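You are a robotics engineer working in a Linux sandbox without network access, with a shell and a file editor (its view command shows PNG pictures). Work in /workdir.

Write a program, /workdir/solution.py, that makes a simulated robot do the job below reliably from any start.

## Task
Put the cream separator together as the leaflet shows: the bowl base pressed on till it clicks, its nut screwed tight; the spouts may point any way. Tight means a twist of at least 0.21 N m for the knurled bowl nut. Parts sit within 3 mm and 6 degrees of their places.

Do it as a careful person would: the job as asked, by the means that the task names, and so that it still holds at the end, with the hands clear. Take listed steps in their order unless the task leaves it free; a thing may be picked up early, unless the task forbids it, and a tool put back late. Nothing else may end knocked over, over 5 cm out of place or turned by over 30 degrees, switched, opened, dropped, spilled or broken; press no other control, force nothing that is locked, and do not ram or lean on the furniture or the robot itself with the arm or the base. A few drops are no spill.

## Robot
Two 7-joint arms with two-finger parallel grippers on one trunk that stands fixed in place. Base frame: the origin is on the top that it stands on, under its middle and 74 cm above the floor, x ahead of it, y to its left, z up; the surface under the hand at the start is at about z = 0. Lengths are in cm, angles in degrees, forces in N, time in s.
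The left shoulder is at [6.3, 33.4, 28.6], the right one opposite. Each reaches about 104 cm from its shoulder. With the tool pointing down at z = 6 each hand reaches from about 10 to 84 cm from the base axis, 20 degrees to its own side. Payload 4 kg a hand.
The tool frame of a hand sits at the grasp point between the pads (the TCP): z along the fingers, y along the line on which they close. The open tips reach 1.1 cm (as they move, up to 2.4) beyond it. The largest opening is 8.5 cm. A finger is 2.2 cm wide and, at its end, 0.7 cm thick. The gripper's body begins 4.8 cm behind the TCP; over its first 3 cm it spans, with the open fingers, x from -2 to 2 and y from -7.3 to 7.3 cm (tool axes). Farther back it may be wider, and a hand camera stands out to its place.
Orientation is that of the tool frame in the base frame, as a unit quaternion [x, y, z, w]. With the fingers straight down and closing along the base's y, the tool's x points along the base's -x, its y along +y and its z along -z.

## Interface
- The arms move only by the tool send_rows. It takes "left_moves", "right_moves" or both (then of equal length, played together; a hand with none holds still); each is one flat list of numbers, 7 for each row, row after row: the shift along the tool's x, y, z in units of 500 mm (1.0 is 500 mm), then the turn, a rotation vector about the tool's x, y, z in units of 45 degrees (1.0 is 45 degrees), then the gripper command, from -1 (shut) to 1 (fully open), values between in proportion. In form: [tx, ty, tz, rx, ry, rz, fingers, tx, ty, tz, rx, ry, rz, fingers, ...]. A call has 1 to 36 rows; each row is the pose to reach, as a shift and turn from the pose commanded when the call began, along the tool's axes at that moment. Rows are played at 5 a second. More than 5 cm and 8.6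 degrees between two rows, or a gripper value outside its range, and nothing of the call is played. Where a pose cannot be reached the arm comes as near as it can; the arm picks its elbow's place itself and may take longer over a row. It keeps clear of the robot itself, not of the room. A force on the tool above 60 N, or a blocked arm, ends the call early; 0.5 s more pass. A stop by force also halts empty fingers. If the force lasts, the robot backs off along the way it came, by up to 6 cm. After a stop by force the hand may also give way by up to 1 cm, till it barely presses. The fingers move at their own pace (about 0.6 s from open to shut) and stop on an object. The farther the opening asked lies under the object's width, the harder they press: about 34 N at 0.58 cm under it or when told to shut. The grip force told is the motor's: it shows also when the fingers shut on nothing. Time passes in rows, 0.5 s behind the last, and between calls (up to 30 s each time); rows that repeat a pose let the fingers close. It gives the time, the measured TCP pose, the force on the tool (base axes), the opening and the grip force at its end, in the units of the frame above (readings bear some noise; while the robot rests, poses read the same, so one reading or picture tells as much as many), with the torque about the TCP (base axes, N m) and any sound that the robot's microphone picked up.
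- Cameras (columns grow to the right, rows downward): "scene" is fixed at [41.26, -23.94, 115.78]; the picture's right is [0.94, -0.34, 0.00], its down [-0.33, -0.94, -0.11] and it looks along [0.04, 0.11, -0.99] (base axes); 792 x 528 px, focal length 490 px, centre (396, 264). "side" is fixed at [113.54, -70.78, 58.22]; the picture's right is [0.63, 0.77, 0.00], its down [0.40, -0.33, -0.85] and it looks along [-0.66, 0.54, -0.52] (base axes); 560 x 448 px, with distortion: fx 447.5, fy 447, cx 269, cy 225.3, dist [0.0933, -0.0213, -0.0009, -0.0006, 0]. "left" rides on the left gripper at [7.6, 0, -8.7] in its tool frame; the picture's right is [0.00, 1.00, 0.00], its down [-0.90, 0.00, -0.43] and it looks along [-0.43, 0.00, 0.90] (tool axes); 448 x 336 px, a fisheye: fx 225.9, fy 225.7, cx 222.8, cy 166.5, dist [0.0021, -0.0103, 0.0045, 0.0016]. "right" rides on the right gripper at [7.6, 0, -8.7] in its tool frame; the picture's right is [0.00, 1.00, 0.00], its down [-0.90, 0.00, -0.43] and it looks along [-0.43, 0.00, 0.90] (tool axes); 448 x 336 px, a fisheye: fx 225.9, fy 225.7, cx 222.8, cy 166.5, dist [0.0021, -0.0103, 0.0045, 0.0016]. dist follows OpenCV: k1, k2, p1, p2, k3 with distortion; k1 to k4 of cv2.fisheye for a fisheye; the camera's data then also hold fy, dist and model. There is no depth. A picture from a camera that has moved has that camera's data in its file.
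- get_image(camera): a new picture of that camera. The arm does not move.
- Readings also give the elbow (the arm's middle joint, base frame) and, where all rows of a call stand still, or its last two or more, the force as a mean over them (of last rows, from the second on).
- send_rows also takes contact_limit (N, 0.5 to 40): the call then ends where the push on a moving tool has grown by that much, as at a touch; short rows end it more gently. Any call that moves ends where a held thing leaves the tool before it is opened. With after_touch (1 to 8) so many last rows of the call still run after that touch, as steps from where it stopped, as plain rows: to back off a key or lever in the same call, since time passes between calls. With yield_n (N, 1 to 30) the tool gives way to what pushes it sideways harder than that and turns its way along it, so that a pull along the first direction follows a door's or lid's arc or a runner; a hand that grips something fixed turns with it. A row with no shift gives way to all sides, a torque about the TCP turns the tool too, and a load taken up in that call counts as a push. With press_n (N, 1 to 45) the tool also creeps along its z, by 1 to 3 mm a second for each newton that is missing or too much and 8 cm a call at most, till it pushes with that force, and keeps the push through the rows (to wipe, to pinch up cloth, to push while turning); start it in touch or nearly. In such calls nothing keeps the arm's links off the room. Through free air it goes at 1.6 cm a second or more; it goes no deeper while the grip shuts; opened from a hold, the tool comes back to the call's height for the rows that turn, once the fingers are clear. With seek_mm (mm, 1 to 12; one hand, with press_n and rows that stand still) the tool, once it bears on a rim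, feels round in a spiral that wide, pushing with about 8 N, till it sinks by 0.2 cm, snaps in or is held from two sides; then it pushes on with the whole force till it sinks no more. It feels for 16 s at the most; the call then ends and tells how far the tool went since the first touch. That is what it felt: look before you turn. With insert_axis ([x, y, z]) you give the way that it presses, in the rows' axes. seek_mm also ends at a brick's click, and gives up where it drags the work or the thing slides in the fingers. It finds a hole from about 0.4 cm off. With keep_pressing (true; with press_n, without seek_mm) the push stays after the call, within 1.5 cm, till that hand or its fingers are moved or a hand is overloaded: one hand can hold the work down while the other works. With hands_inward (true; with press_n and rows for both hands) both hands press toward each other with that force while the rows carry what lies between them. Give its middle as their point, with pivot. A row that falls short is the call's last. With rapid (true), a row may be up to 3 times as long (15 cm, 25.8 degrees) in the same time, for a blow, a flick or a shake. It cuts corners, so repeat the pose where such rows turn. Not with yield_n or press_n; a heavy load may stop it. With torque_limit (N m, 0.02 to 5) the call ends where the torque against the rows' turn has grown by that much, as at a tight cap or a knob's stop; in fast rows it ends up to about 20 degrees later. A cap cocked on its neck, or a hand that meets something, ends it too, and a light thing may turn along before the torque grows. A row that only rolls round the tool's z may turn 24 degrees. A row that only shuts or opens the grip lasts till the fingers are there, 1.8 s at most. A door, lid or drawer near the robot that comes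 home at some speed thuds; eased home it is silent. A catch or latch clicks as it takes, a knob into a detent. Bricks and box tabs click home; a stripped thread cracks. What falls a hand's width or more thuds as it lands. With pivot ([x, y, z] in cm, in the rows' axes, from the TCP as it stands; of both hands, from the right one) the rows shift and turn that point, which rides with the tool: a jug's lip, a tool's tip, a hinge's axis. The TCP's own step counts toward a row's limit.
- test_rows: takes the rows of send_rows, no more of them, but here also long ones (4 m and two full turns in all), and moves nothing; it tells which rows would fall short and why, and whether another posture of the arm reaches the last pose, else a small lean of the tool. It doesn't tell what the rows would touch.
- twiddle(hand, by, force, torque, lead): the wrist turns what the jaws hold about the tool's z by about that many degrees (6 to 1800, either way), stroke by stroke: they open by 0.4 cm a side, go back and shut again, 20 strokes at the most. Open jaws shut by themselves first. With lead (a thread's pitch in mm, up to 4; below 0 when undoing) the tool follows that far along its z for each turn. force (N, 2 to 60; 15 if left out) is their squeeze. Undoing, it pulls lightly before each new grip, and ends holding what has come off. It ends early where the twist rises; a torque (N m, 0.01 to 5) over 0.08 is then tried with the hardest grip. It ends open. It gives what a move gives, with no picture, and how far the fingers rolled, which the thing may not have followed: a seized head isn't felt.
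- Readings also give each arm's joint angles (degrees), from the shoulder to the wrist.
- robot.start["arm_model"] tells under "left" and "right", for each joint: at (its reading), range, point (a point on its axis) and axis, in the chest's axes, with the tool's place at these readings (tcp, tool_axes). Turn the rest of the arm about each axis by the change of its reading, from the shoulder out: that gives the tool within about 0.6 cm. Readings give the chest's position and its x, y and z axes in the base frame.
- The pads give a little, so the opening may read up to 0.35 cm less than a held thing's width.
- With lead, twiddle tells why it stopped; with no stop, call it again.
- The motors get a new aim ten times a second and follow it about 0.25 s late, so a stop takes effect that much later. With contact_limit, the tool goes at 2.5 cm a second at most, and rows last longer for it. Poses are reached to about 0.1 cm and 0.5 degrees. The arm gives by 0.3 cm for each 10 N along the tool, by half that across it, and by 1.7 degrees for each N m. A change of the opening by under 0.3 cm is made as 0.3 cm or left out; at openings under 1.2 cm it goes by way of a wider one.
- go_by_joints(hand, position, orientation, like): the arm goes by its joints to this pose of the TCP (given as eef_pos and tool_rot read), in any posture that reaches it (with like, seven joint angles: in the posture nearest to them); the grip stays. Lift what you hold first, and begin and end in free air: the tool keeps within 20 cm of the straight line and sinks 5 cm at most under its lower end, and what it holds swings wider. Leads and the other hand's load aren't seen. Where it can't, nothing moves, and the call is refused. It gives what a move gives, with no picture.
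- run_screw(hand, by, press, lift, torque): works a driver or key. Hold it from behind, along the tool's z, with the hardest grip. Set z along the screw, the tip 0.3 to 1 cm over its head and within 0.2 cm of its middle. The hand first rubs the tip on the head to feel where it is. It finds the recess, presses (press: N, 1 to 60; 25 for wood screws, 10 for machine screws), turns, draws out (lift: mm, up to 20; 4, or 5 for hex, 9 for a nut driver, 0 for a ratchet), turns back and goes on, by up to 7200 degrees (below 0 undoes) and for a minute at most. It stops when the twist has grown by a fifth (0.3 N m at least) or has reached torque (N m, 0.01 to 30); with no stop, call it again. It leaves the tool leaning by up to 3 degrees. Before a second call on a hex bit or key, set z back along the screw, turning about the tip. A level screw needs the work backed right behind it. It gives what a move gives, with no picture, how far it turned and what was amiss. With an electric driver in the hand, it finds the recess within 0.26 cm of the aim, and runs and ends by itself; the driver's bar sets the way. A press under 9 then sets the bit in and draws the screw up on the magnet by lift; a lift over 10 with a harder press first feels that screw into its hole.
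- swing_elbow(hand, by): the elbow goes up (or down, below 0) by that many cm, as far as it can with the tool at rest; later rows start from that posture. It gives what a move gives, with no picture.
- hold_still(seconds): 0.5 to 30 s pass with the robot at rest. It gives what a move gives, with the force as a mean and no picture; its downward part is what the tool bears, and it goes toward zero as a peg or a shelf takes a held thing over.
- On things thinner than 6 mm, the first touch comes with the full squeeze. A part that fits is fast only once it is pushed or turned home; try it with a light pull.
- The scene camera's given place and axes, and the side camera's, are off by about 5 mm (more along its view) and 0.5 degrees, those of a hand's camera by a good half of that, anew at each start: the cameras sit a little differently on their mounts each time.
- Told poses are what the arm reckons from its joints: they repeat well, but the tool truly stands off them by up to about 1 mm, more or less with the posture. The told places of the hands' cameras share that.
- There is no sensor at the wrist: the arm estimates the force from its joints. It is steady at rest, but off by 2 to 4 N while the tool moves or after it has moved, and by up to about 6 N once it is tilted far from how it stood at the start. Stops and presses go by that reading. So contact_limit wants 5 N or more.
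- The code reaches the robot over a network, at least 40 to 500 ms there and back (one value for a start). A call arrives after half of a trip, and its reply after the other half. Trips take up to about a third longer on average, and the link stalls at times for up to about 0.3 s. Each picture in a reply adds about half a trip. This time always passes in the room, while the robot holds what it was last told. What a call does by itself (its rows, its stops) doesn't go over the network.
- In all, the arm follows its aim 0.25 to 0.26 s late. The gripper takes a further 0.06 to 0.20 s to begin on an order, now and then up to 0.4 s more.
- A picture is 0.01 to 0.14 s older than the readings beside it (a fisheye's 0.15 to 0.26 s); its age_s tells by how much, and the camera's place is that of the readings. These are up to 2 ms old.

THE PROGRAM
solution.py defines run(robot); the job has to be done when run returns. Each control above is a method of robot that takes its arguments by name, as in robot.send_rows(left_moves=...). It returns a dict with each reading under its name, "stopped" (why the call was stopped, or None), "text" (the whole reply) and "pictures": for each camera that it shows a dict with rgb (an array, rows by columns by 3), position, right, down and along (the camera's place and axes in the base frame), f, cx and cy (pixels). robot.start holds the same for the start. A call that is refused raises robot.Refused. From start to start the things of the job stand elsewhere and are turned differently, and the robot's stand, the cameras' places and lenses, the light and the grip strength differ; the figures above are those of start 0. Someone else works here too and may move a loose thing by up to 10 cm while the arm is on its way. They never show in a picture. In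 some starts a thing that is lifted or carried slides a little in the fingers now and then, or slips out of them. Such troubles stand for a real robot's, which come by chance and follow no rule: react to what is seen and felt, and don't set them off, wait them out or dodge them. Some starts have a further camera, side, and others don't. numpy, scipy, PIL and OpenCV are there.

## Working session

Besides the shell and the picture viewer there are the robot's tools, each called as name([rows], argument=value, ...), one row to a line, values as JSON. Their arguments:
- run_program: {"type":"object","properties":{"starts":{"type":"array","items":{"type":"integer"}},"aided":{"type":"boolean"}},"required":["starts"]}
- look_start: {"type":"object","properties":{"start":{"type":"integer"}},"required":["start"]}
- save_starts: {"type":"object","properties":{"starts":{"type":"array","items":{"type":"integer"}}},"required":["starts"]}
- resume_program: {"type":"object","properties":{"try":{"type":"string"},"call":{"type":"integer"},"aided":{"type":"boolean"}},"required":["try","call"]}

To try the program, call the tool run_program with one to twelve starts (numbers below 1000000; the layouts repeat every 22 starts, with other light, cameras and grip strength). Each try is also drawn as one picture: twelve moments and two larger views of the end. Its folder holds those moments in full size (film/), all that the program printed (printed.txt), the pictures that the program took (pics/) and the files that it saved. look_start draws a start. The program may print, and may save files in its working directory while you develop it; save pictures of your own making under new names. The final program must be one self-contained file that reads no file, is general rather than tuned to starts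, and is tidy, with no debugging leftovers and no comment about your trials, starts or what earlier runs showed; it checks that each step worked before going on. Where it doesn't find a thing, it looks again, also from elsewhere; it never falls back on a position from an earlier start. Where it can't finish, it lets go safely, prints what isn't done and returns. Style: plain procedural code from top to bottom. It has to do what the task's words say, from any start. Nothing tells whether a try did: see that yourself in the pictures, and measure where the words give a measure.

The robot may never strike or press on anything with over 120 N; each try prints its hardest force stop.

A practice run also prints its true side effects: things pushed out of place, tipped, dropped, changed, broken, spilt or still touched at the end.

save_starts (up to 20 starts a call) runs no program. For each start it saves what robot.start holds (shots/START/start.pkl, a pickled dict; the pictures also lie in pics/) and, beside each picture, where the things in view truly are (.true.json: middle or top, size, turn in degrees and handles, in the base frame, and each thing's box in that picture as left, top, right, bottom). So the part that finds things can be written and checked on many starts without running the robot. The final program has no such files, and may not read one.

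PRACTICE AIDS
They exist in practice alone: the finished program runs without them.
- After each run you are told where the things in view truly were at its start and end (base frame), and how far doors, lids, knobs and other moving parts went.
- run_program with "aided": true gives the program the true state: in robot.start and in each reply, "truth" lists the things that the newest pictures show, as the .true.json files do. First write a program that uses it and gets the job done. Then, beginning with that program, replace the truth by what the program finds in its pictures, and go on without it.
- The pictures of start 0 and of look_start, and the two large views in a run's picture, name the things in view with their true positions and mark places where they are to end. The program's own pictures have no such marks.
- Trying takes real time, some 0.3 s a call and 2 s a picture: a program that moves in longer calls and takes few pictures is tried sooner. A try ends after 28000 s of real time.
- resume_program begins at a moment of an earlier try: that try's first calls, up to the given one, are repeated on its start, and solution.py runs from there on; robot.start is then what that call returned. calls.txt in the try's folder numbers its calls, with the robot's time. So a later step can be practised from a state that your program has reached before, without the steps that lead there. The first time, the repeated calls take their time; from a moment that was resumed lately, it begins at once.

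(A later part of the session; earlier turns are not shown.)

```bash
cd /workdir; cat dev/p3_motion.py dev/p4_finding.py
```

```text
# ------------------------------------------------------------------ moving the arms
# A stance is the TCP's x, y, z, then the bearing of the camera's side of the hand, the lean
# of the fingers toward that side and their roll across it.

def stance(position, yaw, lean=0.0, roll=0.0):
    return np.array([*position, yaw, lean, roll], float)


def raised(pose, by):
    return pose + (0, 0, by, 0, 0, 0)


def at_height(pose, z):
    return raised(pose, z - pose[2])


def tool_axes(pose):
    level = np.column_stack([heading(pose[3]), heading(pose[3] - 90), -UP])
    return level @ turn_by([0, pose[4], 0]) @ turn_by([pose[5], 0, 0])


def other_hand(hand):
    return HANDS[hand == "left"]


def shoulder_of(job, hand):
    return np.add(job["arms"][hand]["point"][1], job["reading"]["chest position"])


def outward(job, hand, position):
    return bearing(position[:3] - shoulder_of(job, hand))


def gap_of(job, hand):
    return job["reading"][hand + "_finger_gap"]


def stance_of(position, axes, near):
    """The stance with these tool axes whose bearing is nearest to the given one."""
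    yaw, lean, roll = Rotation.from_matrix(axes * (1, -1, -1)).as_euler("ZYX", degrees=True)
    return stance(position, yaw + 360 * round((near - yaw) / 360), -lean, roll)


def measured(job, hand):
    """The hand's stance as read, its bearing counted the way that the wrist is wound."""
    reading = job["reading"]
    position = np.array(reading[hand + "_eef_pos"], float)
    axes = Rotation.from_quat(reading[hand + "_tool_rot"]).as_matrix()
    wrist = reading[hand + "_joint angles"][6] * (1 if hand == "right" else -1)
    upright = axes[2, 2] < -.8 or hand not in job["aim"]
    return stance_of(position, axes, outward(job, hand, position) + wrist if upright else job["aim"][hand][3])


def wrist_offset(job, hand, pose):
    """From the shoulder to the wrist at this stance, and how far that can be at most."""
    arm = job["arms"][hand]
    shoulder, elbow, wrist = (np.array(arm["point"][k]) for k in (1, 3, 5))
    point = pose[:3] - tool_axes(pose)[:, 2] * np.linalg.norm(wrist - arm["tcp"])
    return (point - shoulder_of(job, hand),
            np.linalg.norm(elbow - shoulder) + np.linalg.norm(wrist - elbow) - 1.5)


def reach_margin(job, hand, pose):
    """How far (cm) the wrist is from the inner and outer ends of the arm's reach."""
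    offset, full = wrist_offset(job, hand, pose)
    other = shoulder_of(job, other_hand(hand))
    room = min(apart(point, other) for point in (pose[:3], offset + shoulder_of(job, hand)))
    twist = 140 - abs(pose[3] - bearing(offset))
    span = np.linalg.norm(offset)
    return min(full - span, span - 24, np.hypot(*offset[:2]) - 21, room - 25, twist / 4)


def within_reach(job, hand, pose):
    """The stance, shifted level as far as the arm's reach makes it necessary."""
    offset, full = wrist_offset(job, hand, pose)
    radius = np.hypot(*offset[:2])
    allowed = np.clip(radius, 21, np.sqrt(max(full ** 2 - offset[2] ** 2, 25 ** 2)))
    return pose + (*(offset[:2] * (allowed / radius - 1)), 0, 0, 0, 0)


def tilted_to_reach(job, hand, pose):
    """The stance, with the fingers tilted toward or from the shoulder if only that reaches it."""
    way = np.radians(outward(job, hand, pose) - pose[3])
    choices = [pose + (0, 0, 0, 0, tilt * np.cos(way), tilt * np.sin(way)) for tilt in (0, 8, -8, 15, -15, 22, 30)]
    return max(choices, key=lambda choice: min(reach_margin(job, hand, choice), 1))


def note(job, reading):
    job["reading"] = reading
    job["clicked"] |= any(sound in reading["text"] for sound in ("snap", "click"))
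    return reading["stopped"]


def rows_from(start, poses, gap):
    axes = tool_axes(start)
    grip = float(np.clip(2 * gap / FULL_OPENING - 1, -1, 1))
    rows = []
    for pose in poses:
        turn = Rotation.from_matrix(axes.T @ tool_axes(pose)).as_rotvec(degrees=True)
        rows += [*((pose[:3] - start[:3]) @ axes / 50), *(turn / 45), grip]
    return [float(number) for number in rows]


def path_between(start, end, step):
    """Stances from start to end, at most step cm apart, easing in and out."""
    turn = np.abs(end[3:] - start[3:]).sum()
    length = max(np.linalg.norm(end[:3] - start[:3]) / step, turn / 8)
    if length < .01:
        return []
    if length <= 2:
        paces = np.ones(int(np.ceil(length)))
    else:
        paces = np.r_[.5, np.ones(int(np.ceil(length - 1))), .5]
    return [start + (end - start) * share for share in np.cumsum(paces) / paces.sum()]


def move(job, hand, *waypoints, step=4.0, rest=0, **options):
    """Move through the waypoints. Gives why the hand stopped short, or None."""
    poses, last = [], job["aim"][hand]
    for waypoint in waypoints:
        poses += path_between(last, waypoint, step)
        last = waypoint
    poses += [last] * max(rest, not poses)
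    while poses:
        start = job["aim"][hand]
        count = min(36, len(poses))
        while abs(poses[count - 1][3] - start[3]) > 160:
            count -= 1
        rows = rows_from(start, poses[:count], job["opening"][hand])
        stopped = note(job, job["robot"].send_rows(**{hand + "_moves": rows}, **options))
        end, poses, now = poses[count - 1], poses[count:], measured(job, hand)
        miss = np.abs(now - end)
        if not stopped and "out of reach" in job["reading"]["text"] and miss[:3].max() > .25:
            stopped = "fell short"
        if stopped or "press_n" in options or miss[:3].max() > .8 or miss[3:].max() > 3:
            plumb = np.abs(end - start)[[0, 1, 3, 4, 5]].max() < .01 and "seek_mm" not in options
            job["aim"][hand] = at_height(end, now[2]) if plumb and miss[:2].max() < .5 else now
            return stopped or (None if "press_n" in options else "fell short")
        if "contact_limit" in options or np.linalg.norm((end - start)[:3]) < 2:
            job["aim"][hand] = end
        else:
            job["aim"][hand] = end + (now - end) * np.where(miss > (.15, .15, .15, .6, .6, .6), 1, .25)
    return None


def feel_to(job, hand, target, step=.5):
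    """Go straight to the target unless something is in the way. Tells if it got there."""
    for _ in range(4):
        before = job["aim"][hand]
        stopped = move(job, hand, target, step=step, contact_limit=7)
        if not stopped:
            return True
        if np.linalg.norm((job["aim"][hand] - before)[:3]) < .12 or "left the tool" in stopped:
            break
        step = min(step, .15)
    return False


def lower(job, hand, z, step=.5):
    return feel_to(job, hand, at_height(job["aim"][hand], z), step)


def set_opening(job, hand, gap):
    job["opening"][hand] = gap
    return move(job, hand, rest=2)


def take_view(job, camera):
    return view_from(job, camera, job["robot"].get_image(camera=camera)["pictures"][camera])


def view_from(job, camera, picture):
    if camera not in job["balance"]:
        job["balance"][camera] = white_balance(picture["rgb"])
    mount = job["mount"].get(camera, np.zeros(6))
    if camera not in HANDS:
        return make_view(picture, job["balance"][camera], mount)
    now = measured(job, camera)
    return make_view(picture, job["balance"][camera], mount, (now[:3], tool_axes(now)),
                     gap_of(job, camera))


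# ------------------------------------------------------------------ keeping clear of things

def distance_table(kind):
    """Distance to the part, below 0 inside it, over radius 0..20 and height -15..40, 10 cells to the cm."""
    shape = SHAPES[kind]
    if "distance" not in shape:
        mask = np.ones((550, 200), np.uint8)
        cv2.fillPoly(mask, [np.round((np.array(shape["outline"]) + (0, 15)) * 10).astype(np.int32)], 0)
        shape["distance"] = (ndimage.distance_transform_edt(mask) - ndimage.distance_transform_edt(1 - mask)) / 10
    return shape["distance"]


def clearances(points, solids):
    """How far each point is from the nearest of the solids."""
    least = np.full(len(points), 10.0)
    for kind, (foot, axis) in solids:
        height = (points - foot) @ axis
        radius = np.sqrt(np.maximum(((points - foot) ** 2).sum(-1) - height ** 2, 0))
        cells = np.clip(height * 10 + 150.5, 0, 549), np.clip(radius * 10 + .5, 0, 199)
        least = np.minimum(least, distance_table(kind)[cells[0].astype(int), cells[1].astype(int)])
    return least


def hand_points(gap):
    """Points on the gripper, its camera and the wrist, in the tool's frame."""
    boxes = [*gripper_boxes(gap), ((3, -2.5, -12), (10, 2.5, -6.5))]
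    points = [box_points(low, high, 1.5) for low, high in boxes]
    return np.vstack(points + [circle(4.8, z, 14) for z in np.arange(-34, -7, 2.0)])


def solids_of(thing):
    solids = [(thing["kind"], thing["pose"])]
    if "pipe" in thing:
        way = heading(thing["pipe"])
        solids.append(("pipe", (thing["pose"][0] + 5.4 * way + PIPE_HEIGHT[thing["kind"]] * UP, way)))
    return solids


def stack_solids(job):
    return [solid for thing in job["stack"] for solid in solids_of(thing)]


def known_solids(job, but=None):
    return [solid for thing in job["stack"] + job["loose"] if thing is not but for solid in solids_of(thing)]


def obstacles(job, but=None):
    posts = [np.zeros(3)] + [shoulder_of(job, hand) * (1, 1, 0) for hand in HANDS]
    return known_solids(job, but) + job["pegs"] + [("post", (foot, UP)) for foot in posts]


def stack_top(job):
    return max((thing["pose"][0][2] + size_of(thing["kind"])[1] for thing in job["stack"]), default=0)


def clear_height(points, pose, solids):
    """How high the TCP must be at this stance for these points of the tool to be over everything."""
    cloud = pose[:3] + points @ tool_axes(pose).T
    lift = 1.2 - cloud[:, 2].min()
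    for kind, (foot, axis) in solids:
        tilt = np.hypot(*axis[:2])
        for radius, height in SHAPES[kind]["outline"]:
            centre = foot + axis * height
            near = np.hypot(*(cloud - centre)[:, :2].T) < radius + 2.3 + tilt
            if near.any():
                lift = max(lift, centre[2] + radius * tilt + 1.2 - cloud[near, 2].min())
    return pose[2] + lift


def travel(job, hand, target, load=(), but=None):
    """Bring the hand and its load (points of the tool) to the target, rising only where it must."""
    start, solids = job["aim"][hand], known_solids(job, but) + job["pegs"]
    points = np.vstack([hand_points(gap_of(job, hand)), hand_points(job["opening"][hand]), *load])
    legs = max(np.linalg.norm((target - start)[:2]) / 3.8, np.abs(target - start)[3:].sum() / 7.9)
    stops = [start + (target - start) * share for share in np.linspace(0, 1, int(legs) + 2)]
    heights = [max(start[2], clear_height(points, within_reach(job, hand, stop), solids)) for stop in stops]
    heights = np.maximum.accumulate(np.maximum(heights, heights[1:] + [target[2]]))
    for index in range(len(stops) - 2, 0, -1):
        heights[index] = max(heights[index], heights[index + 1] - 6)
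    route = [within_reach(job, hand, at_height(stop, z)) for stop, z in zip(stops, heights)]
    return move(job, hand, *route, within_reach(job, hand, target), rest=1)


# ------------------------------------------------------------------ finding things

def around(point, radius):
    x, y = round(float(point[0])), round(float(point[1]))
    return x - radius, x + radius, y - radius, y + radius


def housing_of(job):
    return job["stack"][0]["pose"][0]


def park(job, hand):
    """Take the hand up and out to its own side, where it is in nobody's way."""
    side = 1 if hand == "left" else -1
    home = stance(shoulder_of(job, hand) * (1, 1, 0) + 46 * heading(32 * side) + 39 * UP, 32 * side)
    for _ in range(3):
        start = job["aim"][hand]
        if np.linalg.norm(start - home) < 3:
            break
        lifted = [at_height(start, max(start[2], z)) for z in (stack_top(job) + 4, 36)]
        move(job, hand, *(within_reach(job, hand, pose) for pose in lifted), home)


def unwind(job, hand):
    """Put the arm into its plain posture, elbow up, if it has wound itself far from that."""
    side = 1 if hand == "right" else -1
    joints = job["reading"][hand + "_joint angles"]
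    if abs(joints[2]) < 90 and abs(joints[0] - side * outward(job, hand, job["aim"][hand])) < 90:
        return
    park(job, hand)
    pose = job["aim"][hand]
    offset, full = wrist_offset(job, hand, pose)
    bend = 2 * np.degrees(np.arccos(min(np.linalg.norm(offset) / (full + 1.5), 1)))
    pitch = angle_between(unit(offset), UP) - bend / 2
    like = [side * bearing(offset), pitch, 0, bend, 0, 180 - pitch - bend, side * (pose[3] - bearing(offset))]
    try:
        note(job, job["robot"].go_by_joints(
            hand=hand, position=pose[:3].tolist(), like=[float(angle) for angle in like],
            orientation=Rotation.from_matrix(tool_axes(pose)).as_quat().tolist()))
    except job["robot"].Refused:
        return
    job["aim"][hand] = measured(job, hand)


def take_turn(job, hand):
    """Let this hand work, with the other out of the way."""
    park(job, other_hand(hand))
    job["hand"] = hand
    unwind(job, hand)


def look_from(job, hand, pose):
    """A picture from this stance, or from above it where something is in the way."""
    job["opening"][hand] = FULL_OPENING
    pose = at_height(pose, max(pose[2], clear_height(hand_points(FULL_OPENING), pose, known_solids(job)) + .5))
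    travel(job, hand, tilted_to_reach(job, hand, pose))
    return take_view(job, hand)


def look_over(job, point, height, hands):
    """Pictures of a place from three sides, by the hand that reaches it best."""
    above = point * (1, 1, 0) + height * UP
    hand = max(hands, key=lambda hand: (min(reach_margin(job, hand, stance(above, outward(job, hand, above))), 8)
                                        + 3 * (hand == job["hand"])))
    take_turn(job, hand)
    yaw = outward(job, hand, above)
    return [look_from(job, hand, stance(above - 3 * heading(yaw) + 8 * heading(yaw + turn), yaw))
            for turn in (180, 60, -60)]


def find_housing(views):
    found = [result for view in views for result in find_standing(view, "housing", WHOLE_TABLE, 0)]
    pose, match = max(found, key=lambda result: result[1], default=(None, 0))
    return pose[0] if match > .5 else None


def seen_edges(view, kind, pose):
    points, tangents = visible_edges(view, kind, pose)
    frame = frame_of(pose[1])
    pixels, normals = pixels_and_normals(view, pose[0] + points @ frame.T, tangents @ frame.T)
    offsets, weights = nearest_edges(view, pixels, normals, 1.5)
    return points, pixels + offsets[:, None] * normals, normals, weights


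def calibrate(job, hand):
    """Learn how the hand's camera sits and where the spindle is, from views round the housing."""
    take_turn(job, hand)
    views, edges, housing = [], [], housing_of(job)
    for turn, z, back in ((0, 25, 5), (-90, 17, 5), (-100, 13, 0), (0, 12, 0), (100, 13, 0), (90, 17, 5)):
        yaw = outward(job, hand, housing) + turn
        view = look_from(job, hand, stance(housing + z * UP - back * heading(yaw), yaw))
        for rough, _ in find_standing(view, "housing", around(housing, 14), 0, count=1):
            pose, match = search_pose([view], "housing", rough, [(.4, .2)] * 2 + [(.9, .3)] + [(0, 1)] * 3,
                                      (1, 1, 1, 2, 2, 0), pivot=6)
            if match > .5:
                views.append(view)
                edges.append(seen_edges(view, "housing", pose))
                housing = rough[0] if len(views) == 1 else housing
    if len(views) < 4:
        return

    def misfit(x):
        errors = [x[:6] / .35]
        for view, (points, pixels, normals, weights) in zip(views, edges):
            remount(view, x[:6])
            errors.append(((project(view, points + (*x[6:], 0)) - pixels) * normals).sum(1) * weights)
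        return np.concatenate(errors)

    best = least_squares(misfit, np.r_[np.zeros(6), housing[:2]], loss="cauchy", f_scale=.6).x
    job["mount"][hand], job["centre"][hand] = best[:6], np.r_[best[6:], 0]
    job["stack"][0]["pose"] = job["centre"][hand], UP
    log('calibrated', hand, len(views), best)


def pipe_bearing(views, kind, pose):
    """Which way a spout's pipe points."""
    angles, scores = np.arange(-180, 180, 4), 0
    colour = SHAPES[kind]["paint"][0][2]
    for view in views:
        spots = np.array([[pose[0] + radius * heading(angle) + PIPE_HEIGHT[kind] * UP
                           for radius in (8.5, 9.5, 10.5, 11.3)] for angle in angles])
        scores = scores + sample(colour_map(view, colour), project(view, spots)).mean(1)
    return float(angles[np.argmax(ndimage.gaussian_filter1d(scores, 1, mode="wrap"))])


def shown(view, kind, pose, others=()):
    """Whether enough of the part would be in this picture to judge it."""
    radius, height = SHAPES[kind]["rings"][0]
    spots = pose[0] + circle(radius + .1, height + .1, 16) @ frame_of(pose[1]).T
    return in_sight(view, spots, others).mean() > .7


def overlap(kind, pose, things):
    """Whether a part standing here would take the room of one of these things."""
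    return pose[0][2] < 5 and any(
        apart(pose[0], thing["pose"][0]) < .8 * (size_of(kind)[0] + size_of(thing["kind"])[0]) for thing in things)


def survey(job, views):
    """List the loose parts that the views agree on, the likeliest first."""
    stack, guesses, area = solids_of(job["stack"][0]), [], around(housing_of(job), 60)
    for view in views:
        if "found" not in view:
            view["found"] = {kind: find_standing(view, kind, area, RACK_HEIGHT.get(kind, 0), count=ORDER.count(kind) + 3)
                             for kind in PARTS}
            view["maps"].clear()
    for kind in PARTS:
        places = []
        for view in views:
            for pose, match in view["found"][kind]:
                if match > .4 and all(apart(pose[0], other[0]) > 1.2 for other in places):
                    places.append(pose)
        for pose in places:
            fits = [(view, fit_pose([view], kind, pose, LEVEL)) for view in views if shown(view, kind, pose, stack)]
            best = sorted(match_of([view], kind, fit, stack) for view, fit in fits)[-3:]
            guesses.append({"kind": kind, "pose": pose, "match": sum(best) / (len(best) + .3)})
    racked = [guess["pose"][0] for guess in guesses if guess["kind"] == "disc" and guess["match"] > .5]
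    for guess in guesses:
        if guess["kind"] == "disc" and all(abs(apart(guess["pose"][0], foot) - PEG_SPACING) > .7 for foot in racked):
            guess["match"] *= .7
    found = []
    for guess in sorted(guesses, key=lambda guess: -guess["match"] - .012 * size_of(guess["kind"])[0]):
        kind = guess["kind"]
        wanted = sum(other["kind"] == kind for other in found) < ORDER.count(kind)
        if wanted and guess["match"] > .42 and not overlap(kind, guess["pose"], found + job["stack"]):
            if kind in PIPE_HEIGHT:
                guess["pipe"] = pipe_bearing(views, kind, guess["pose"])
            found.append(guess)
    job["loose"] = found
    job["pegs"] = [("peg", (thing["pose"][0] * (1, 1, 0), UP)) for thing in found if thing["kind"] == "disc"]
    log('survey', len(found), [(t['kind'], t['pose'][0][:2].round(1).tolist(), round(t['match'], 2)) for t in found])


def table_ends(job):
    """The middles of the two groups of parts, on either side of the housing."""
    offsets = [(thing["pose"][0] - housing_of(job)) * (1, 1, 0) for thing in job["loose"]]
    way = np.linalg.svd(offsets + [(0, 30, 0)])[2][0]
    groups = [[24 * side] + [offset for offset in offsets if offset @ side > 0] for side in (way, -way)]
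    return [housing_of(job) + np.mean(group, 0) for group in groups]


def get_bearings(job):
    """Find the housing and the parts, and calibrate the hands' cameras. Tells if that worked."""
    views = [view_from(job, camera, picture) for camera, picture in job["reading"]["pictures"].items()]
    for hand in HANDS:
        park(job, hand)
    views.insert(0, take_view(job, "scene"))
    housing = find_housing(views)
    for y in (0, -25, 25):
        if housing is None:
            housing = find_housing(look_over(job, np.array([42.0, y, 0]), 34, HANDS))
    if housing is None:
        return False
    job["stack"].append({"kind": "housing", "pose": (housing, UP)})
    survey(job, views)
    for hand in HANDS * 2:
        if hand not in job["centre"]:
            calibrate(job, hand)
    if not job["centre"]:
        return False
    views = views[:1]
    job["ends"] = table_ends(job)
    for point in job["ends"]:
        views = look_over(job, point, 32, job["centre"]) + views
    survey(job, views)
    if len(job["loose"]) < len(ORDER):
        survey(job, look_over(job, housing, 32, job["centre"]) + views)
    return True


def spot(job, view, thing, radius):
    """Look for a standing part within radius of where it was, and note where it is."""
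    kind, foot = thing["kind"], thing["pose"][0]
    others = [other for other in job["loose"] + job["stack"][:1] if other is not thing]
    found = [search_pose([view], kind, thing["pose"], [(.8, .2)] * 2 + [(0, 1)] * 4, LEVEL)]
    if found[0][1] < .68:
        found += [(pose, match - .05) for pose, match in find_standing(view, kind, around(foot, radius + 9), foot[2], .2, 8)]
    log('spot', kind, foot, [(p[0], round(m, 2)) for p, m in found[:3]])
    found = [(pose, match) for pose, match in found
             if match > .5 and apart(pose[0], foot) < radius and not overlap(kind, pose, others)]
    if found:
        thing["pose"] = max(found, key=lambda result: result[1])[0]
        if kind in PIPE_HEIGHT:
            thing["pipe"] = pipe_bearing([view], kind, thing["pose"])
    return bool(found)


def check_neighbours(job, view, thing):
    """Follow any other part in this picture that has been moved."""
    for other in job["loose"]:
        kind, pose = other["kind"], other["pose"]
        if other is not thing and not other.get("fallen") and apart(pose[0], view["eye"]) < 25:
            hiding = [solid for solid in known_solids(job, other) if solid[0] != "disc"]
            if shown(view, kind, pose, hiding) and match_of([view], kind, fit_pose([view], kind, pose, LEVEL)) < .4:
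                spot(job, view, other, 11)


def on_spindle(job, pose):
    return apart(pose[0], housing_of(job)) < .45 and pose[0][2] > 5 and angle_between(pose[1], UP) < 6


def settled(job, kind, pose):
    """The pose, set square if the part stands on the spindle, the table, the board or the rack, else None."""
    if on_spindle(job, pose):
        return housing_of(job) + pose[0][2] * UP, UP
    levels = [0, BOARD_HEIGHT, RACK_HEIGHT.get(kind, 0)]
    level = min(levels, key=lambda level: abs(level - pose[0][2]))
    if angle_between(pose[1], UP) < 4 and abs(level - pose[0][2]) < .35:
        return np.r_[pose[0][:2], level], UP
    return None


def can_rest(job, thing, pose):
    """Whether the part could lie so: not inside another, and on the table or borne round its middle."""
    points = surface_points(thing["kind"], pose)
    gaps = clearances(points, known_solids(job, thing) + job["pegs"])
    if on_spindle(job, pose):
        return gaps.min() > -.7 and pose[0][2] < max(stack_top(job), PARTS[thing["kind"]]["seat"]) + .5
    if gaps.min() < -.5 or np.mean(gaps < 0) > .15 or points[:, 2].min() < -.7:
        return False
    contacts = (points[gaps < .7] - points.mean(0)) @ circle(1, 0, 8).T
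    return points[:, 2].min() < RACK_HEIGHT["disc"] + .5 or contacts.max(0, initial=-9).min() > -.5


def likeliest_pose(job, views, thing, area):
    """Where in the area these views show the part best, in whatever way it lies, and the match."""
    kind, known = thing["kind"], known_solids(job, thing)

    def neighbours(place):
        return [(other, pose) for other, pose in known if apart(pose[0], place) < 9 + size_of(other)[0]]

    def judged(pose):
        twin = any(other == kind and np.linalg.norm(pose[0] - foot) < .3 + (foot[2] < 5) for other, (foot, _) in known)
        if twin or not can_rest(job, thing, pose):
            return pose, 0.0
        match = match_of(views, kind, pose, neighbours(pose[0]))
        match *= .8 ** sum(np.linalg.norm(pose[0] - foot) < 2 for foot in thing.get("not at", ()))
        grey = SHAPES[kind]["paint"][0][2] == "steel"
        return pose, match * (stands_out(views, kind, pose, known) ** .5 if grey else 1)

    others = [other for other in job["loose"] + job["stack"][:1] if other is not thing]
    results = [(thing["pose"], 0.0)]
    for level in {0, RACK_HEIGHT.get(kind, 0)}:
        for view in views:
            for pose, match in find_standing(view, kind, area, level, count=6):
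                if match > .45 and not overlap(kind, pose, others):
                    for _ in range(2):
                        pose = fit_pose(views, kind, pose, ANY_WAY, others=neighbours(pose[0]))
                    results.append(judged(pose))
    places = list(coloured_places(views, kind, area, max(9, stack_top(job) + 3), known, 7))
    if apart(thing["pose"][0], housing_of(job)) < 8:
        heights = np.arange(stack_top(job), PARTS[kind]["seat"] - 2, -2.5) + size_of(kind)[1] * .45
        places[2:2] = [housing_of(job) + height * UP for height in heights]
    for place in places:
        if max(match for _, match in results) < .68:
            results.append(judged(find_fallen(views, kind, place, neighbours(place))[0]))
    log('likeliest', kind, [(p[0], p[1], round(m, 2)) for p, m in sorted(results, key=lambda r: -r[1])[:3]])
    return max(results, key=lambda result: result[1])


def find_again(job, thing):
    """Look for a part that isn't where it was: round that place, then over the whole table."""
    kind = thing["kind"]
    places = [(thing["pose"][0], 20, 20), (housing_of(job), 32, 30)] + [(end, 32, 30) for end in job["ends"]]
    for point, height, radius in places:
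        views = look_over(job, point, height, job["centre"])
        pose, match = likeliest_pose(job, views, thing, around(point, radius))
        if match > .42 and (height > 20 or apart(pose[0], point) > 7):
            views = look_over(job, pose[0], 20, job["centre"])
            pose, match = likeliest_pose(job, views, thing, around(pose[0], 8))
        if match > .47:
            if kind == "nut" and pose[1][2] < 0:
                pose = pose[0] + size_of(kind)[1] * pose[1], -pose[1]
            standing = settled(job, kind, pose)
            thing.update(pose=standing or pose, fallen=standing is None, views=views)
            if kind in PIPE_HEIGHT:
                thing["pipe"] = pipe_bearing(views, kind, pose)
            return True
    return False
```

```bash
cd /workdir; sed -n 160,215p dev/p2_vision.py; echo ------; cat dev/p5_job.py
```

```text
def make_view(picture, balance, mount, tool=None, gap=None):
    axes = np.column_stack([picture["right"], picture["down"], picture["along"]])
    view = {"told eye": np.array(picture["position"], float),
            "told axes": Rotation.from_matrix(axes).as_matrix(),
            "model": picture.get("model"), "dist": picture.get("dist", np.zeros(5)),
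            "fx": picture["f"], "fy": picture.get("fy", picture["f"]),
            "cx": picture["cx"], "cy": picture["cy"], "tool": tool, "maps": {}}
    remount(view, mount)
    cast, wood_light = balance
    chroma, light = chroma_of(picture["rgb"])
    view["chroma"], view["light"] = chroma - cast.astype(np.float32), light - wood_light
    view["image"] = cv2.GaussianBlur(picture["rgb"].astype(np.float32), (0, 0), .55)
    view["image"] *= 140 / np.exp(wood_light)
    view["gx"], view["gy"] = slopes_of(view["image"])
    view["edges"] = edge_field(view["gx"], view["gy"], 9)

    rows, columns = np.indices(light.shape)
    inside = np.zeros(light.shape, bool)
    inside[3:-3, 3:-3] = True
    if view["model"] == "fisheye":
        inside &= np.hypot(columns - view["cx"], rows - view["cy"]) < view["fx"]
    gripper = np.zeros(light.shape, np.uint8)
    if tool is not None:
        for low, high in gripper_boxes(gap):
            pixels = project(view, tool[0] + box_points(low, high, 1.5) @ tool[1].T)
            cv2.fillConvexPoly(gripper, cv2.convexHull(np.round(pixels).astype(np.int32)), 1)
        gripper = cv2.dilate(gripper, np.ones((7, 7), np.uint8))
    view["inside"] = inside.astype(np.float32)
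    view["free"] = (inside & (gripper == 0)).astype(np.float32)
    return view


def colour_map(view, colour):
    """How well each pixel has this colour, from 0 to 1."""
    if colour not in view["maps"]:
        if colour == "dark":
            match = np.clip((-view["light"] - .3) / .4, 0, 1)
        else:
            start, end, width = COLOURS[colour]
            offset, span = view["chroma"] - start, np.subtract(end, start)
            share = np.clip(offset @ span / (span @ span), 0, 1)[..., None]
            miss = np.linalg.norm(offset - share * span, axis=-1)
            match = np.exp(-.5 * (miss / (width * (1 + share[..., 0] * (span @ span > .1)))) ** 4)
            if colour == "steel":
                match *= np.clip((view["light"] + .9) / .3, 0, 1)
            if colour == "slate":
                match *= np.clip((.3 - view["light"]) / .15, 0, 1)
        view["maps"][colour] = match.astype(np.float32)
    return view["maps"][colour]


def in_sight(view, points, solids):
    """Which points lie in the picture, hidden neither by the gripper nor by these solids."""
    pixels = project(view, points)
------


# ------------------------------------------------------------------ taking parts
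# A hold is a part's pose in the tool's frame.

def hold_of(pose, part):
    axes = tool_axes(pose)
    return (part[0] - pose[:3]) @ axes, part[1] @ axes


def part_at(pose, hold):
    axes = tool_axes(pose)
    return pose[:3] + axes @ hold[0], axes @ hold[1]


def stance_for(hold, foot, yaw):
    """The stance that stands the held part upright with its foot here."""
    x, y, z = -hold[1]
    pose = stance(foot, yaw, -np.degrees(np.arctan2(x, np.hypot(y, z))), np.degrees(np.arctan2(y, z)))
    pose[:3] -= tool_axes(pose) @ hold[0]
    return pose


def backed(pose, by):
    return pose - np.r_[tool_axes(pose)[:, 2] * by, 0, 0, 0]


def grasp_stance(grip, part, yaw, lean, side):
    """Where the hand takes a part, closing across its axis; side tells which wall of a wide one."""
    foot, axis = part
    _, across, along = axis @ tool_axes(stance(foot, yaw, lean))
    roll = -np.degrees(np.arctan(across / np.copysign(max(abs(along), .01), along)))
    pose = stance(foot + grip["grip"] * axis, yaw, lean, roll)
    axes = tool_axes(pose)
    depth = max(grip["depth"] - 1.1 * abs(np.sin(np.radians(lean))), min(grip["depth"], .45))
    pose[:3] += axes[:, 2] * (depth - fingertip(grip["width"])) - axes[:, 1] * side * grip.get("wall", 0)
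    return pose


def opening_for(grip):
    return min(grip["width"] + (1.2 if grip["width"] > 5 else 1.6), FULL_OPENING)


def holding(job, hand):
    width = job["grip"][hand]["width"]
    return job["opening"][hand] == 0 and .55 * width < gap_of(job, hand) < width + .7


def placing_reach(job, hand, hold, turn):
    """The reach to spare when this hand brings the held part over the separator, turned so far."""
    above = job["centre"][hand] + (stack_top(job) + 1.5) * UP
    return reach_margin(job, hand, stance_for(hold, above, outward(job, hand, above) + turn))


def rate_grasp(job, thing, solids, hand, yaw, lean, side):
    """A plan to take the part this way, with a score, or None if that won't do."""
    kind, part = thing["kind"], thing["pose"]
    slant = angle_between(part[1], -tool_axes(grasp_stance(PARTS[kind], part, yaw, lean, side))[:, 2])
    passing = slant > 85 and kind in PASSING_GRIPS and len(job["centre"]) == 2
    grip = PASSING_GRIPS[kind] if passing else PARTS[kind]
    grasp = grasp_stance(grip, part, yaw, lean, side)
    if abs(grasp[5]) > 20 or (slant > (6 if kind == "nut" else 36) and not passing):
        return None
    reach = min(reach_margin(job, hand, pose) for pose in (grasp, backed(grasp, 8), raised(grasp, 8)))
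    if not passing:
        hold = hold_of(grasp, part)
        reach = min(reach, max(placing_reach(job, hand, hold, turn) for turn in (0, 70, -70)))
    if reach < 0:
        return None
    axes = tool_axes(grasp)
    cloud = grasp[:3] + hand_points(opening_for(grip)) @ axes.T
    rooms = [clearances(cloud + shift, solids).min() for shift in (-4 * axes[:, 2], -8 * axes[:, 2], 0, 4 * UP, 9 * UP)]
    if min(rooms[:2]) < .5:
        return None
    awkward = max(np.hypot(lean, 1.5 * grasp[5]), .5 * (180 - slant) * (slant > 125) if passing else slant)
    score = (3 * min(*rooms, 1.5) + .3 * min(reach, 3) - .12 * awkward + .5 * (hand == job["hand"])
             - abs(yaw - outward(job, hand, grasp)) / 120)
    return dict(score=score, hand=hand, grip=grip, passing=passing, way=(yaw, lean, side))


def plan_grasp(job, thing):
    """The best way to take this part, or None."""
    foot, axis = thing["pose"]
    solids = [solid for solid in obstacles(job, thing) + solids_of(thing)[1:] if apart(solid[1][0], foot) < 40]
    slanted, plans = abs(axis[2]) < .99, []
    for hand in job["centre"]:
        ahead = outward(job, hand, foot)
        turns = ((bearing(axis) - ahead) * slanted + np.arange(0, 360, 15) + 180) % 360 - 180
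        for lean in (0, 8, -8, 14, -14, 20, -20, 26, -26, 32, -32):
            rated = [rate_grasp(job, thing, solids, hand, ahead + turn, lean, side)
                     for turn in turns if abs(turn) < (125 if slanted else 91)
                     for side in ((1, -1) if "wall" in PARTS[thing["kind"]] else (0,))]
            plans += [plan for plan in rated if plan]
            if any(plan and plan["score"] > 4.5 for plan in rated):
                break
    return max(plans, key=lambda plan: plan["score"], default=None)


def stance_over(thing, plan, height):
    """The planned grasp, drawn back till the TCP is this far over the part."""
    grasp = grasp_stance(plan["grip"], thing["pose"], *plan["way"])
    top = surface_points(thing["kind"], thing["pose"])[:, 2].max()
    return backed(grasp, (top + height - grasp[2]) / -tool_axes(grasp)[2, 2])


def line_up(job, thing):
    """Bring a hand just over the part, following it if it is moved. Gives the plan, or None."""
    kind = thing["kind"]
    for height in (7, 3.2, 3.2, 3.2, 3.2):
        plan = plan_grasp(job, thing)
        if plan is None:
            return None
        hand, before = plan["hand"], thing["pose"][0]
        log('plan', kind, hand, np.array(plan['way']), 'passing' * plan['passing'], round(plan['score'], 1))
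        take_turn(job, hand)
        job["opening"][hand] = opening_for(plan["grip"])
        travel(job, hand, stance_over(thing, plan, height))
        view = take_view(job, hand)
        if thing.get("fallen"):
            others = [solid for solid in known_solids(job, thing) if apart(solid[1][0], before) < 14]
            thing["pose"] = fit_pose([view] + thing["views"], kind, thing["pose"], ANY_WAY, others=others)
            log('fallen', thing['pose'], match_of([view], kind, thing["pose"], others))
            there = match_of([view], kind, thing["pose"], others) > .35
        else:
            there = spot(job, view, thing, 11)
        if not there:
            thing.setdefault("not at", []).append(before)
            return None
        check_neighbours(job, view, thing)
        if height < 4 and apart(before, thing["pose"][0]) < .8:
            return plan
    return None


def let_go(job, hand):
    """Open the fingers a little and draw them back out of the way."""
    grip = job["grip"][hand]
    set_opening(job, hand, 1.3 if "wall" in grip else opening_for(grip))
    move(job, hand, raised(job["aim"][hand], 3), step=1.5)


def pick_up(job, thing):
    """Shut a hand on the part. Gives the plan and the hold, or None."""
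    kind, plan = thing["kind"], line_up(job, thing)
    if plan is None:
        return None
    hand, grip = plan["hand"], plan["grip"]
    grasp, over = grasp_stance(grip, thing["pose"], *plan["way"]), stance_over(thing, plan, 3.2)
    job["grip"][hand] = grip
    move(job, hand, over)
    if not (feel_to(job, hand, backed(grasp, 1.3)) and feel_to(job, hand, grasp, step=.2)):
        log('touched', job["aim"][hand] - grasp)
        if np.linalg.norm((job["aim"][hand] - grasp)[:3]) > grip["depth"]:
            move(job, hand, over, step=1.5)
            return None
        # The tips rest on what the part lies on, and they reach farther as they shut.
        move(job, hand, backed(job["aim"][hand], fingertip(grip["width"]) - fingertip(opening_for(grip)) + .05))
    set_opening(job, hand, 0)
    view, now = take_view(job, hand), measured(job, hand)
    if thing.get("fallen"):
        pose = fit_pose([view], kind, thing["pose"], (.4, .6, .2, 4, 4, 0), tool_axes(now), grip["grip"])
    else:
        pose = fit_pose([view], kind, thing["pose"], LEVEL)
    log('gripped', kind, thing['pose'][0], pose[0], pose[1], round(match_of([view], kind, pose), 2), 'gap', gap_of(job, hand))
    if holding(job, hand) and match_of([view], kind, pose) > .3:
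        thing["pose"], thing["back"] = pose, now
        return plan, hold_of(now, pose)
    if gap_of(job, hand) < .15:
        thing.setdefault("not at", []).append(thing["pose"][0])
    let_go(job, hand)
    return None


def check_hold(job, hand, kind, hold):
    """Look how the part lies in the fingers now: it may have slid down or tipped. Gives the hold."""
    view, now, grip = take_view(job, hand), measured(job, hand), job["grip"][hand]
    axes, expected, pivot = tool_axes(now), part_at(now, hold), grip["grip"]
    slack, slant, rolls = slide_of(kind, grip), min(abs(hold[1][0]), .5), grip["width"] > 5 or "wall" in grip
    freedom, below = (.03 + slant / 2, .2, 1, 1.5 if rolls else .5, 1, 0), stack_solids(job)
    pose = fit_pose([view], kind, expected, freedom, axes, pivot, below)
    match = match_of([view], kind, pose, below)
    log('steady', kind, (pose[0] - expected[0]) @ axes, 'match %.2f' % match)
    if match < .8:
        middle = moved(expected, np.array([0, 0, slack / 2, 0, 0, 0]), axes, pivot)
        spans = [(slack * slant, .12), (0, 1), (slack / 2 + .2, .15), (12 * rolls, 3), (18, 3), (0, 1)]
        other, other_match = search_pose([view], kind, middle, spans, freedom, axes, pivot, below)
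        if other_match > match + .07:
            pose, match = other, other_match
    shift = (pose[0] + pivot * pose[1] - expected[0] - pivot * expected[1]) @ axes
    log('hold', kind, hold, 'shift', shift, 'turn %.1f' % angle_between(pose[1], expected[1]), 'match %.2f' % match)
    if match < .5 or ((np.abs(shift) < (.25, .2, .3)).all() and angle_between(pose[1], expected[1]) < 3):
        return hold
    return hold_of(now, pose)


def slide_of(kind, grip):
    """How far the part can slide down in the fingers before it leaves them."""
    return float(np.clip(size_of(kind)[1] - grip["grip"] + grip["depth"], 1, 3.6)) if grip["width"] < 5 else 1.2


def carry(job, hand, thing, hold, target):
    """Lift the held part and bring it to the target. Tells if it got there."""
    start, kind = job["aim"][hand], thing["kind"]
    solids = solids_of({**thing, "pose": part_at(start, hold)})
    load = (np.vstack([surface_points(*solid, 1.5) for solid in solids]) - start[:3]) @ tool_axes(start)
    load = [load, load + (0, 0, min(slide_of(kind, job["grip"][hand]), 2))]
    for _ in range(3):
        stopped = move(job, hand, raised(job["aim"][hand], 2.5), step=1) or travel(job, hand, target, load, thing)
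        if not stopped or not holding(job, hand):
            break
    if "pipe" in thing:
        thing["pipe"] += job["aim"][hand][3] - start[3]
    thing["pose"] = part_at(measured(job, hand), hold)
    return not stopped and holding(job, hand)


def facing(axis, held, spin, way):
    """Tool axes, the fingers level to the left (way 1) or right, that lay the held axis along axis."""
    axes = tool_axes(stance(MEETING_POINT, 0, spin, 90 * way))
    return axes @ turn_by(unit(np.cross(held, axis @ axes)) * angle_between(held, axis @ axes))


def hand_over(job, giver, thing, hold):
    """Pass the part to the other hand, which takes it from its top. Gives that hand's hold, or None."""
    kind, taker, way = thing["kind"], other_hand(giver), 1 if giver == "right" else -1
    grip, axis = PARTS[kind], np.array([0.0, way, 0.0])
    spin = max((45, -45, 135, -135), key=lambda spin: np.sum(
        facing(axis, hold[1], spin, way) * [[.3, 0, 1], [0, 0, 0], [.1, 0, -1]]))
    axes = facing(axis, hold[1], spin, way)
    offer = stance_of(MEETING_POINT - axes @ (hold[0] + grip["grip"] * hold[1]), axes, 0)
    if not carry(job, giver, thing, hold, stance(offer[:3] - 8 * axis, offer[3])):
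        return None
    unwind(job, taker)
    if move(job, giver, offer, rest=1):
        return None
    hold = check_hold(job, giver, kind, hold)
    thing["pose"] = foot, axis = part_at(measured(job, giver), hold)

    holds = [hold_of(grasp_stance(grip, (foot, UP), 0, lean, 0), (foot, UP)) for lean in (0, 8, -8, 14, 20, 26)]
    taken = max(holds, key=lambda held: min(placing_reach(job, taker, held, 0), 2))
    axes = facing(axis, taken[1], -45 if spin in (45, -135) else 45, -way)
    grasp = stance_of(foot - axes @ taken[0], axes, 0)
    log('hand over', spin, offer, grasp, taken)
    job["hand"], job["grip"][taker], job["opening"][taker] = taker, grip, opening_for(grip)
    if not move(job, taker, backed(grasp, 14), backed(grasp, 5)) and feel_to(job, taker, grasp):
        set_opening(job, taker, 0)
    leaving = giver if holding(job, taker) else taker
    set_opening(job, leaving, opening_for(job["grip"][leaving]))
    move(job, leaving, backed(job["aim"][leaving], 3), step=1)
    move(job, leaving, backed(job["aim"][leaving], 9))
    park(job, leaving)
    job["hand"] = hand = other_hand(leaving)
    hold = hold_of(measured(job, hand), thing["pose"])
    move(job, hand, stance(job["aim"][hand][:3], job["aim"][hand][3]))
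    if hand == giver or not holding(job, hand):
        return None
    place = thing["back"][:3] * (1, 1, 0)
    thing["back"] = stance_for(hold, place, outward(job, hand, place))
    return check_hold(job, hand, kind, hold)


# ------------------------------------------------------------------ fitting parts

def seat_of(job, kind):
    return PARTS[kind]["seat"] + DISC_PITCH * sum(thing["kind"] == kind == "disc" for thing in job["stack"])


def plan_placing(job, hand, thing, hold):
    """The hand's bearing at the separator: outward, unless the reach or a pipe wants another."""
    centre = job["centre"][hand]
    ahead = outward(job, hand, centre)
    later = [other["pose"][0] for other in job["loose"] if other is not thing]

    def score(turn):
        room = 15
        if "pipe" in thing:
            end = centre + 11 * heading(thing["pipe"] + ahead + turn - job["aim"][hand][3])
            room = min([apart(end, foot) for foot in later] + [room])
        return room + 5 * min(placing_reach(job, hand, hold, turn), 1) - abs(turn) / 40

    return ahead + max(range(-120, 121, 10), key=score)


def push_down(job, hand, force, rows, **options):
    down = -UP @ tool_axes(job["aim"][hand])
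    return move(job, hand, rest=rows, press_n=force, insert_axis=down.tolist(), **options)


def set_down(job, hand, kind, hold, yaw):
    """Lower the held part onto its seat, feeling for the way in if it catches. Tells if it is down."""
    seat, entry = seat_of(job, kind), PARTS[kind]["entry"]
    # A disc is let go on the distributor's tube, while the fingers and the palm still have room.
    rest = {"base": seat + .2, "disc": max(seat + .85, 11.3), "nut": entry}.get(kind, seat)
    lowest = rest if kind == "disc" else rest - 1
    for attempt in range(3):
        hold = check_hold(job, hand, kind, hold)
        foot = part_at(measured(job, hand), hold)[0][2]
        if attempt and foot < rest + .4:
            return True
        level = stack_top(job) + .8 if attempt == 0 else foot + .5
        if attempt:
            move(job, hand, raised(job["aim"][hand], .5), step=.5)
        over = stance_for(hold, job["centre"][hand] + level * UP, yaw)
        feel_to(job, hand, over)
        offset = over[2] - level
        for seeking in (False, True) if attempt else (False,):
            if seeking:
                push_down(job, hand, 8, 10, seek_mm=4)
            for z, step in ((entry + .3, .5), (entry - .8, .15), (rest + .8, .5), (lowest, .15)):
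                z = offset + max(z, lowest)
                if z < job["aim"][hand][2] and not lower(job, hand, z, step):
                    break
            foot = part_at(measured(job, hand), hold)[0][2]
            log('down', kind, attempt, seeking, part_at(measured(job, hand), hold), 'rest', rest)
            if foot < rest + .4 or not holding(job, hand):
                return True
    return False


def press_home(job, hand):
    """Press the base on till it clicks."""
    for force in (30, 38, 45):
        if not job["clicked"]:
            push_down(job, hand, force, 15)
    return job["clicked"]


def twiddle(job, hand, by, torque):
    lead = 10 * THREAD_PITCH * (1 if by > 0 else -1)
    stopped = note(job, job["robot"].twiddle(hand=hand, by=by, force=15, torque=torque, lead=lead))
    job["aim"][hand], job["opening"][hand] = measured(job, hand), gap_of(job, hand)
    return stopped


def tighten(job, hand, hold):
    """Screw the nut down. Tells if it ran down the thread and is tight; if it binds, undo it."""
    start, rolled = job["aim"][hand], 0
    thread = part_at(start, hold)[0][2] - PARTS["nut"]["seat"]
    for _ in range(6):
        stopped = twiddle(job, hand, 1800, NUT_TORQUE)
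        rolled += job["reading"]["fingers rolled"]
        sunk = min(rolled / 360 * THREAD_PITCH, thread)
        if stopped:
            break
        move(job, hand, raised(start, -sunk))
    log('tighten', stopped, rolled, thread, sunk, start[2] - job["aim"][hand][2])
    if not stopped or "torque" not in stopped:
        return False
    if thread - sunk > .6:
        twiddle(job, hand, -min(rolled + 90, 800), 2 * NUT_TORQUE)
    return thread - sunk <= .6


def on_seat(job, kind, pose):
    """Whether the part at this pose is at its place on the separator."""
    return on_spindle(job, pose) and -.35 < pose[0][2] - seat_of(job, kind) < (.55 if kind == "disc" else .35)


def seated(job, views, kind):
    """Whether these pictures show the part at its place on the separator."""
    seat = job["centre"][job["hand"]] + seat_of(job, kind) * UP
    spans = [(0, 1), (0, 1), (1.5, .15), (0, 1), (0, 1), (0, 1)]
    others = [solid for solid in stack_solids(job) if solid[0] != kind or kind == "disc"]
    pose, match = search_pose(views, kind, (seat, UP), spans, (.1, .1, 1, 1.5, 1.5, 0), others=others)
    log('seated', kind, len(views), pose[0] - seat, 'tilt %.1f' % angle_between(pose[1], UP), 'match %.2f' % match)
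    return match > .45 and on_seat(job, kind, pose)


def put_back(job, hand, thing, hold):
    """Set the held part down where it was taken from and let go."""
    if carry(job, hand, thing, hold, raised(thing["back"], 4)):
        lower(job, hand, thing["back"][2] - 1, step=.3)
    let_go(job, hand)


def put_on(job, thing, hold):
    """Carry the held part to the separator and fit it. Tells if it is in its place."""
    hand, kind = job["hand"], thing["kind"]
    centre, yaw = job["centre"][hand], plan_placing(job, hand, thing, hold)
    hover = stance_for(hold, centre + (stack_top(job) + 1 + slide_of(kind, job["grip"][hand])) * UP, yaw)
    job["clicked"] = False
    started = kind in FASTENED and on_spindle(job, thing["pose"]) and thing["pose"][0][2] < PARTS[kind]["entry"] + .3
    down = started or (carry(job, hand, thing, hold, hover) and set_down(job, hand, kind, hold, yaw))
    if holding(job, hand) and not down:
        put_back(job, hand, thing, hold)
    if apart(thing["pose"][0], centre) > 6:
        return False
    fast = kind not in FASTENED
    if not fast and holding(job, hand):
        fast = press_home(job, hand) if kind == "base" else tighten(job, hand, hold)
    let_go(job, hand)
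    thing["pose"] = centre + seat_of(job, kind) * UP, UP
    top = max(stack_top(job), thing["pose"][0][2] + size_of(kind)[1])
    move(job, hand, at_height(job["aim"][hand], max(top + 3.5, job["aim"][hand][2])), step=2, rest=1)
    return fast and (seated(job, [take_view(job, hand)], kind)
                     or seated(job, look_over(job, centre, top + 8, [hand]), kind))


def try_fitting(job, thing):
    """Take the part, turn it over if need be, and put it on. Tells if it is in its place."""
    taken = pick_up(job, thing)
    if taken is None:
        return False
    plan, hold = taken
    passed = hand_over(job, plan["hand"], thing, hold) if plan["passing"] else hold
    if passed is None and holding(job, plan["hand"]):
        put_back(job, plan["hand"], thing, hold)
    return passed is not None and put_on(job, thing, passed)


def fit_part(job, kind):
    """Put the next part of this kind in its place, trying again after a mishap. Tells if it is done."""
    mine = [thing for thing in job["loose"] if thing["kind"] == kind]
    if not mine:
        job["loose"].append({"kind": kind, "pose": (housing_of(job), UP)})
    thing = min(mine, key=lambda thing: apart(thing["pose"][0], housing_of(job)), default=job["loose"][-1])
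    for attempt in range(8):
        log('== fit', kind, attempt)
        if (attempt or not mine) and not find_again(job, thing):
            break
        if (kind not in FASTENED and on_seat(job, kind, thing["pose"])) or try_fitting(job, thing):
            job["loose"] = [other for other in job["loose"] if other is not thing]
            job["stack"].append(thing)
            return True
    return False


def run(robot):
    job = dict(robot=robot, reading=robot.start, arms=robot.start["arm_model"], aim={}, hand="right",
               opening={hand: FULL_OPENING for hand in HANDS}, grip={}, clicked=False,
               balance={}, mount={}, centre={}, stack=[], loose=[], pegs=[], ends=[])
    job["aim"] = {hand: measured(job, hand) for hand in HANDS}
    left = list(ORDER)
    if get_bearings(job):
        while left and fit_part(job, left[0]):
            left.pop(0)
    if not left:
        views = look_over(job, housing_of(job), stack_top(job) + 6, [job["hand"]])
        left = [kind for kind in ORDER[-2:] if not seated(job, views, kind)]
    for hand in (job["hand"], other_hand(job["hand"])):
        park(job, hand)
    print("Not done, still to be fitted: " + ", ".join(left) if left else "The separator is put together.")
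```

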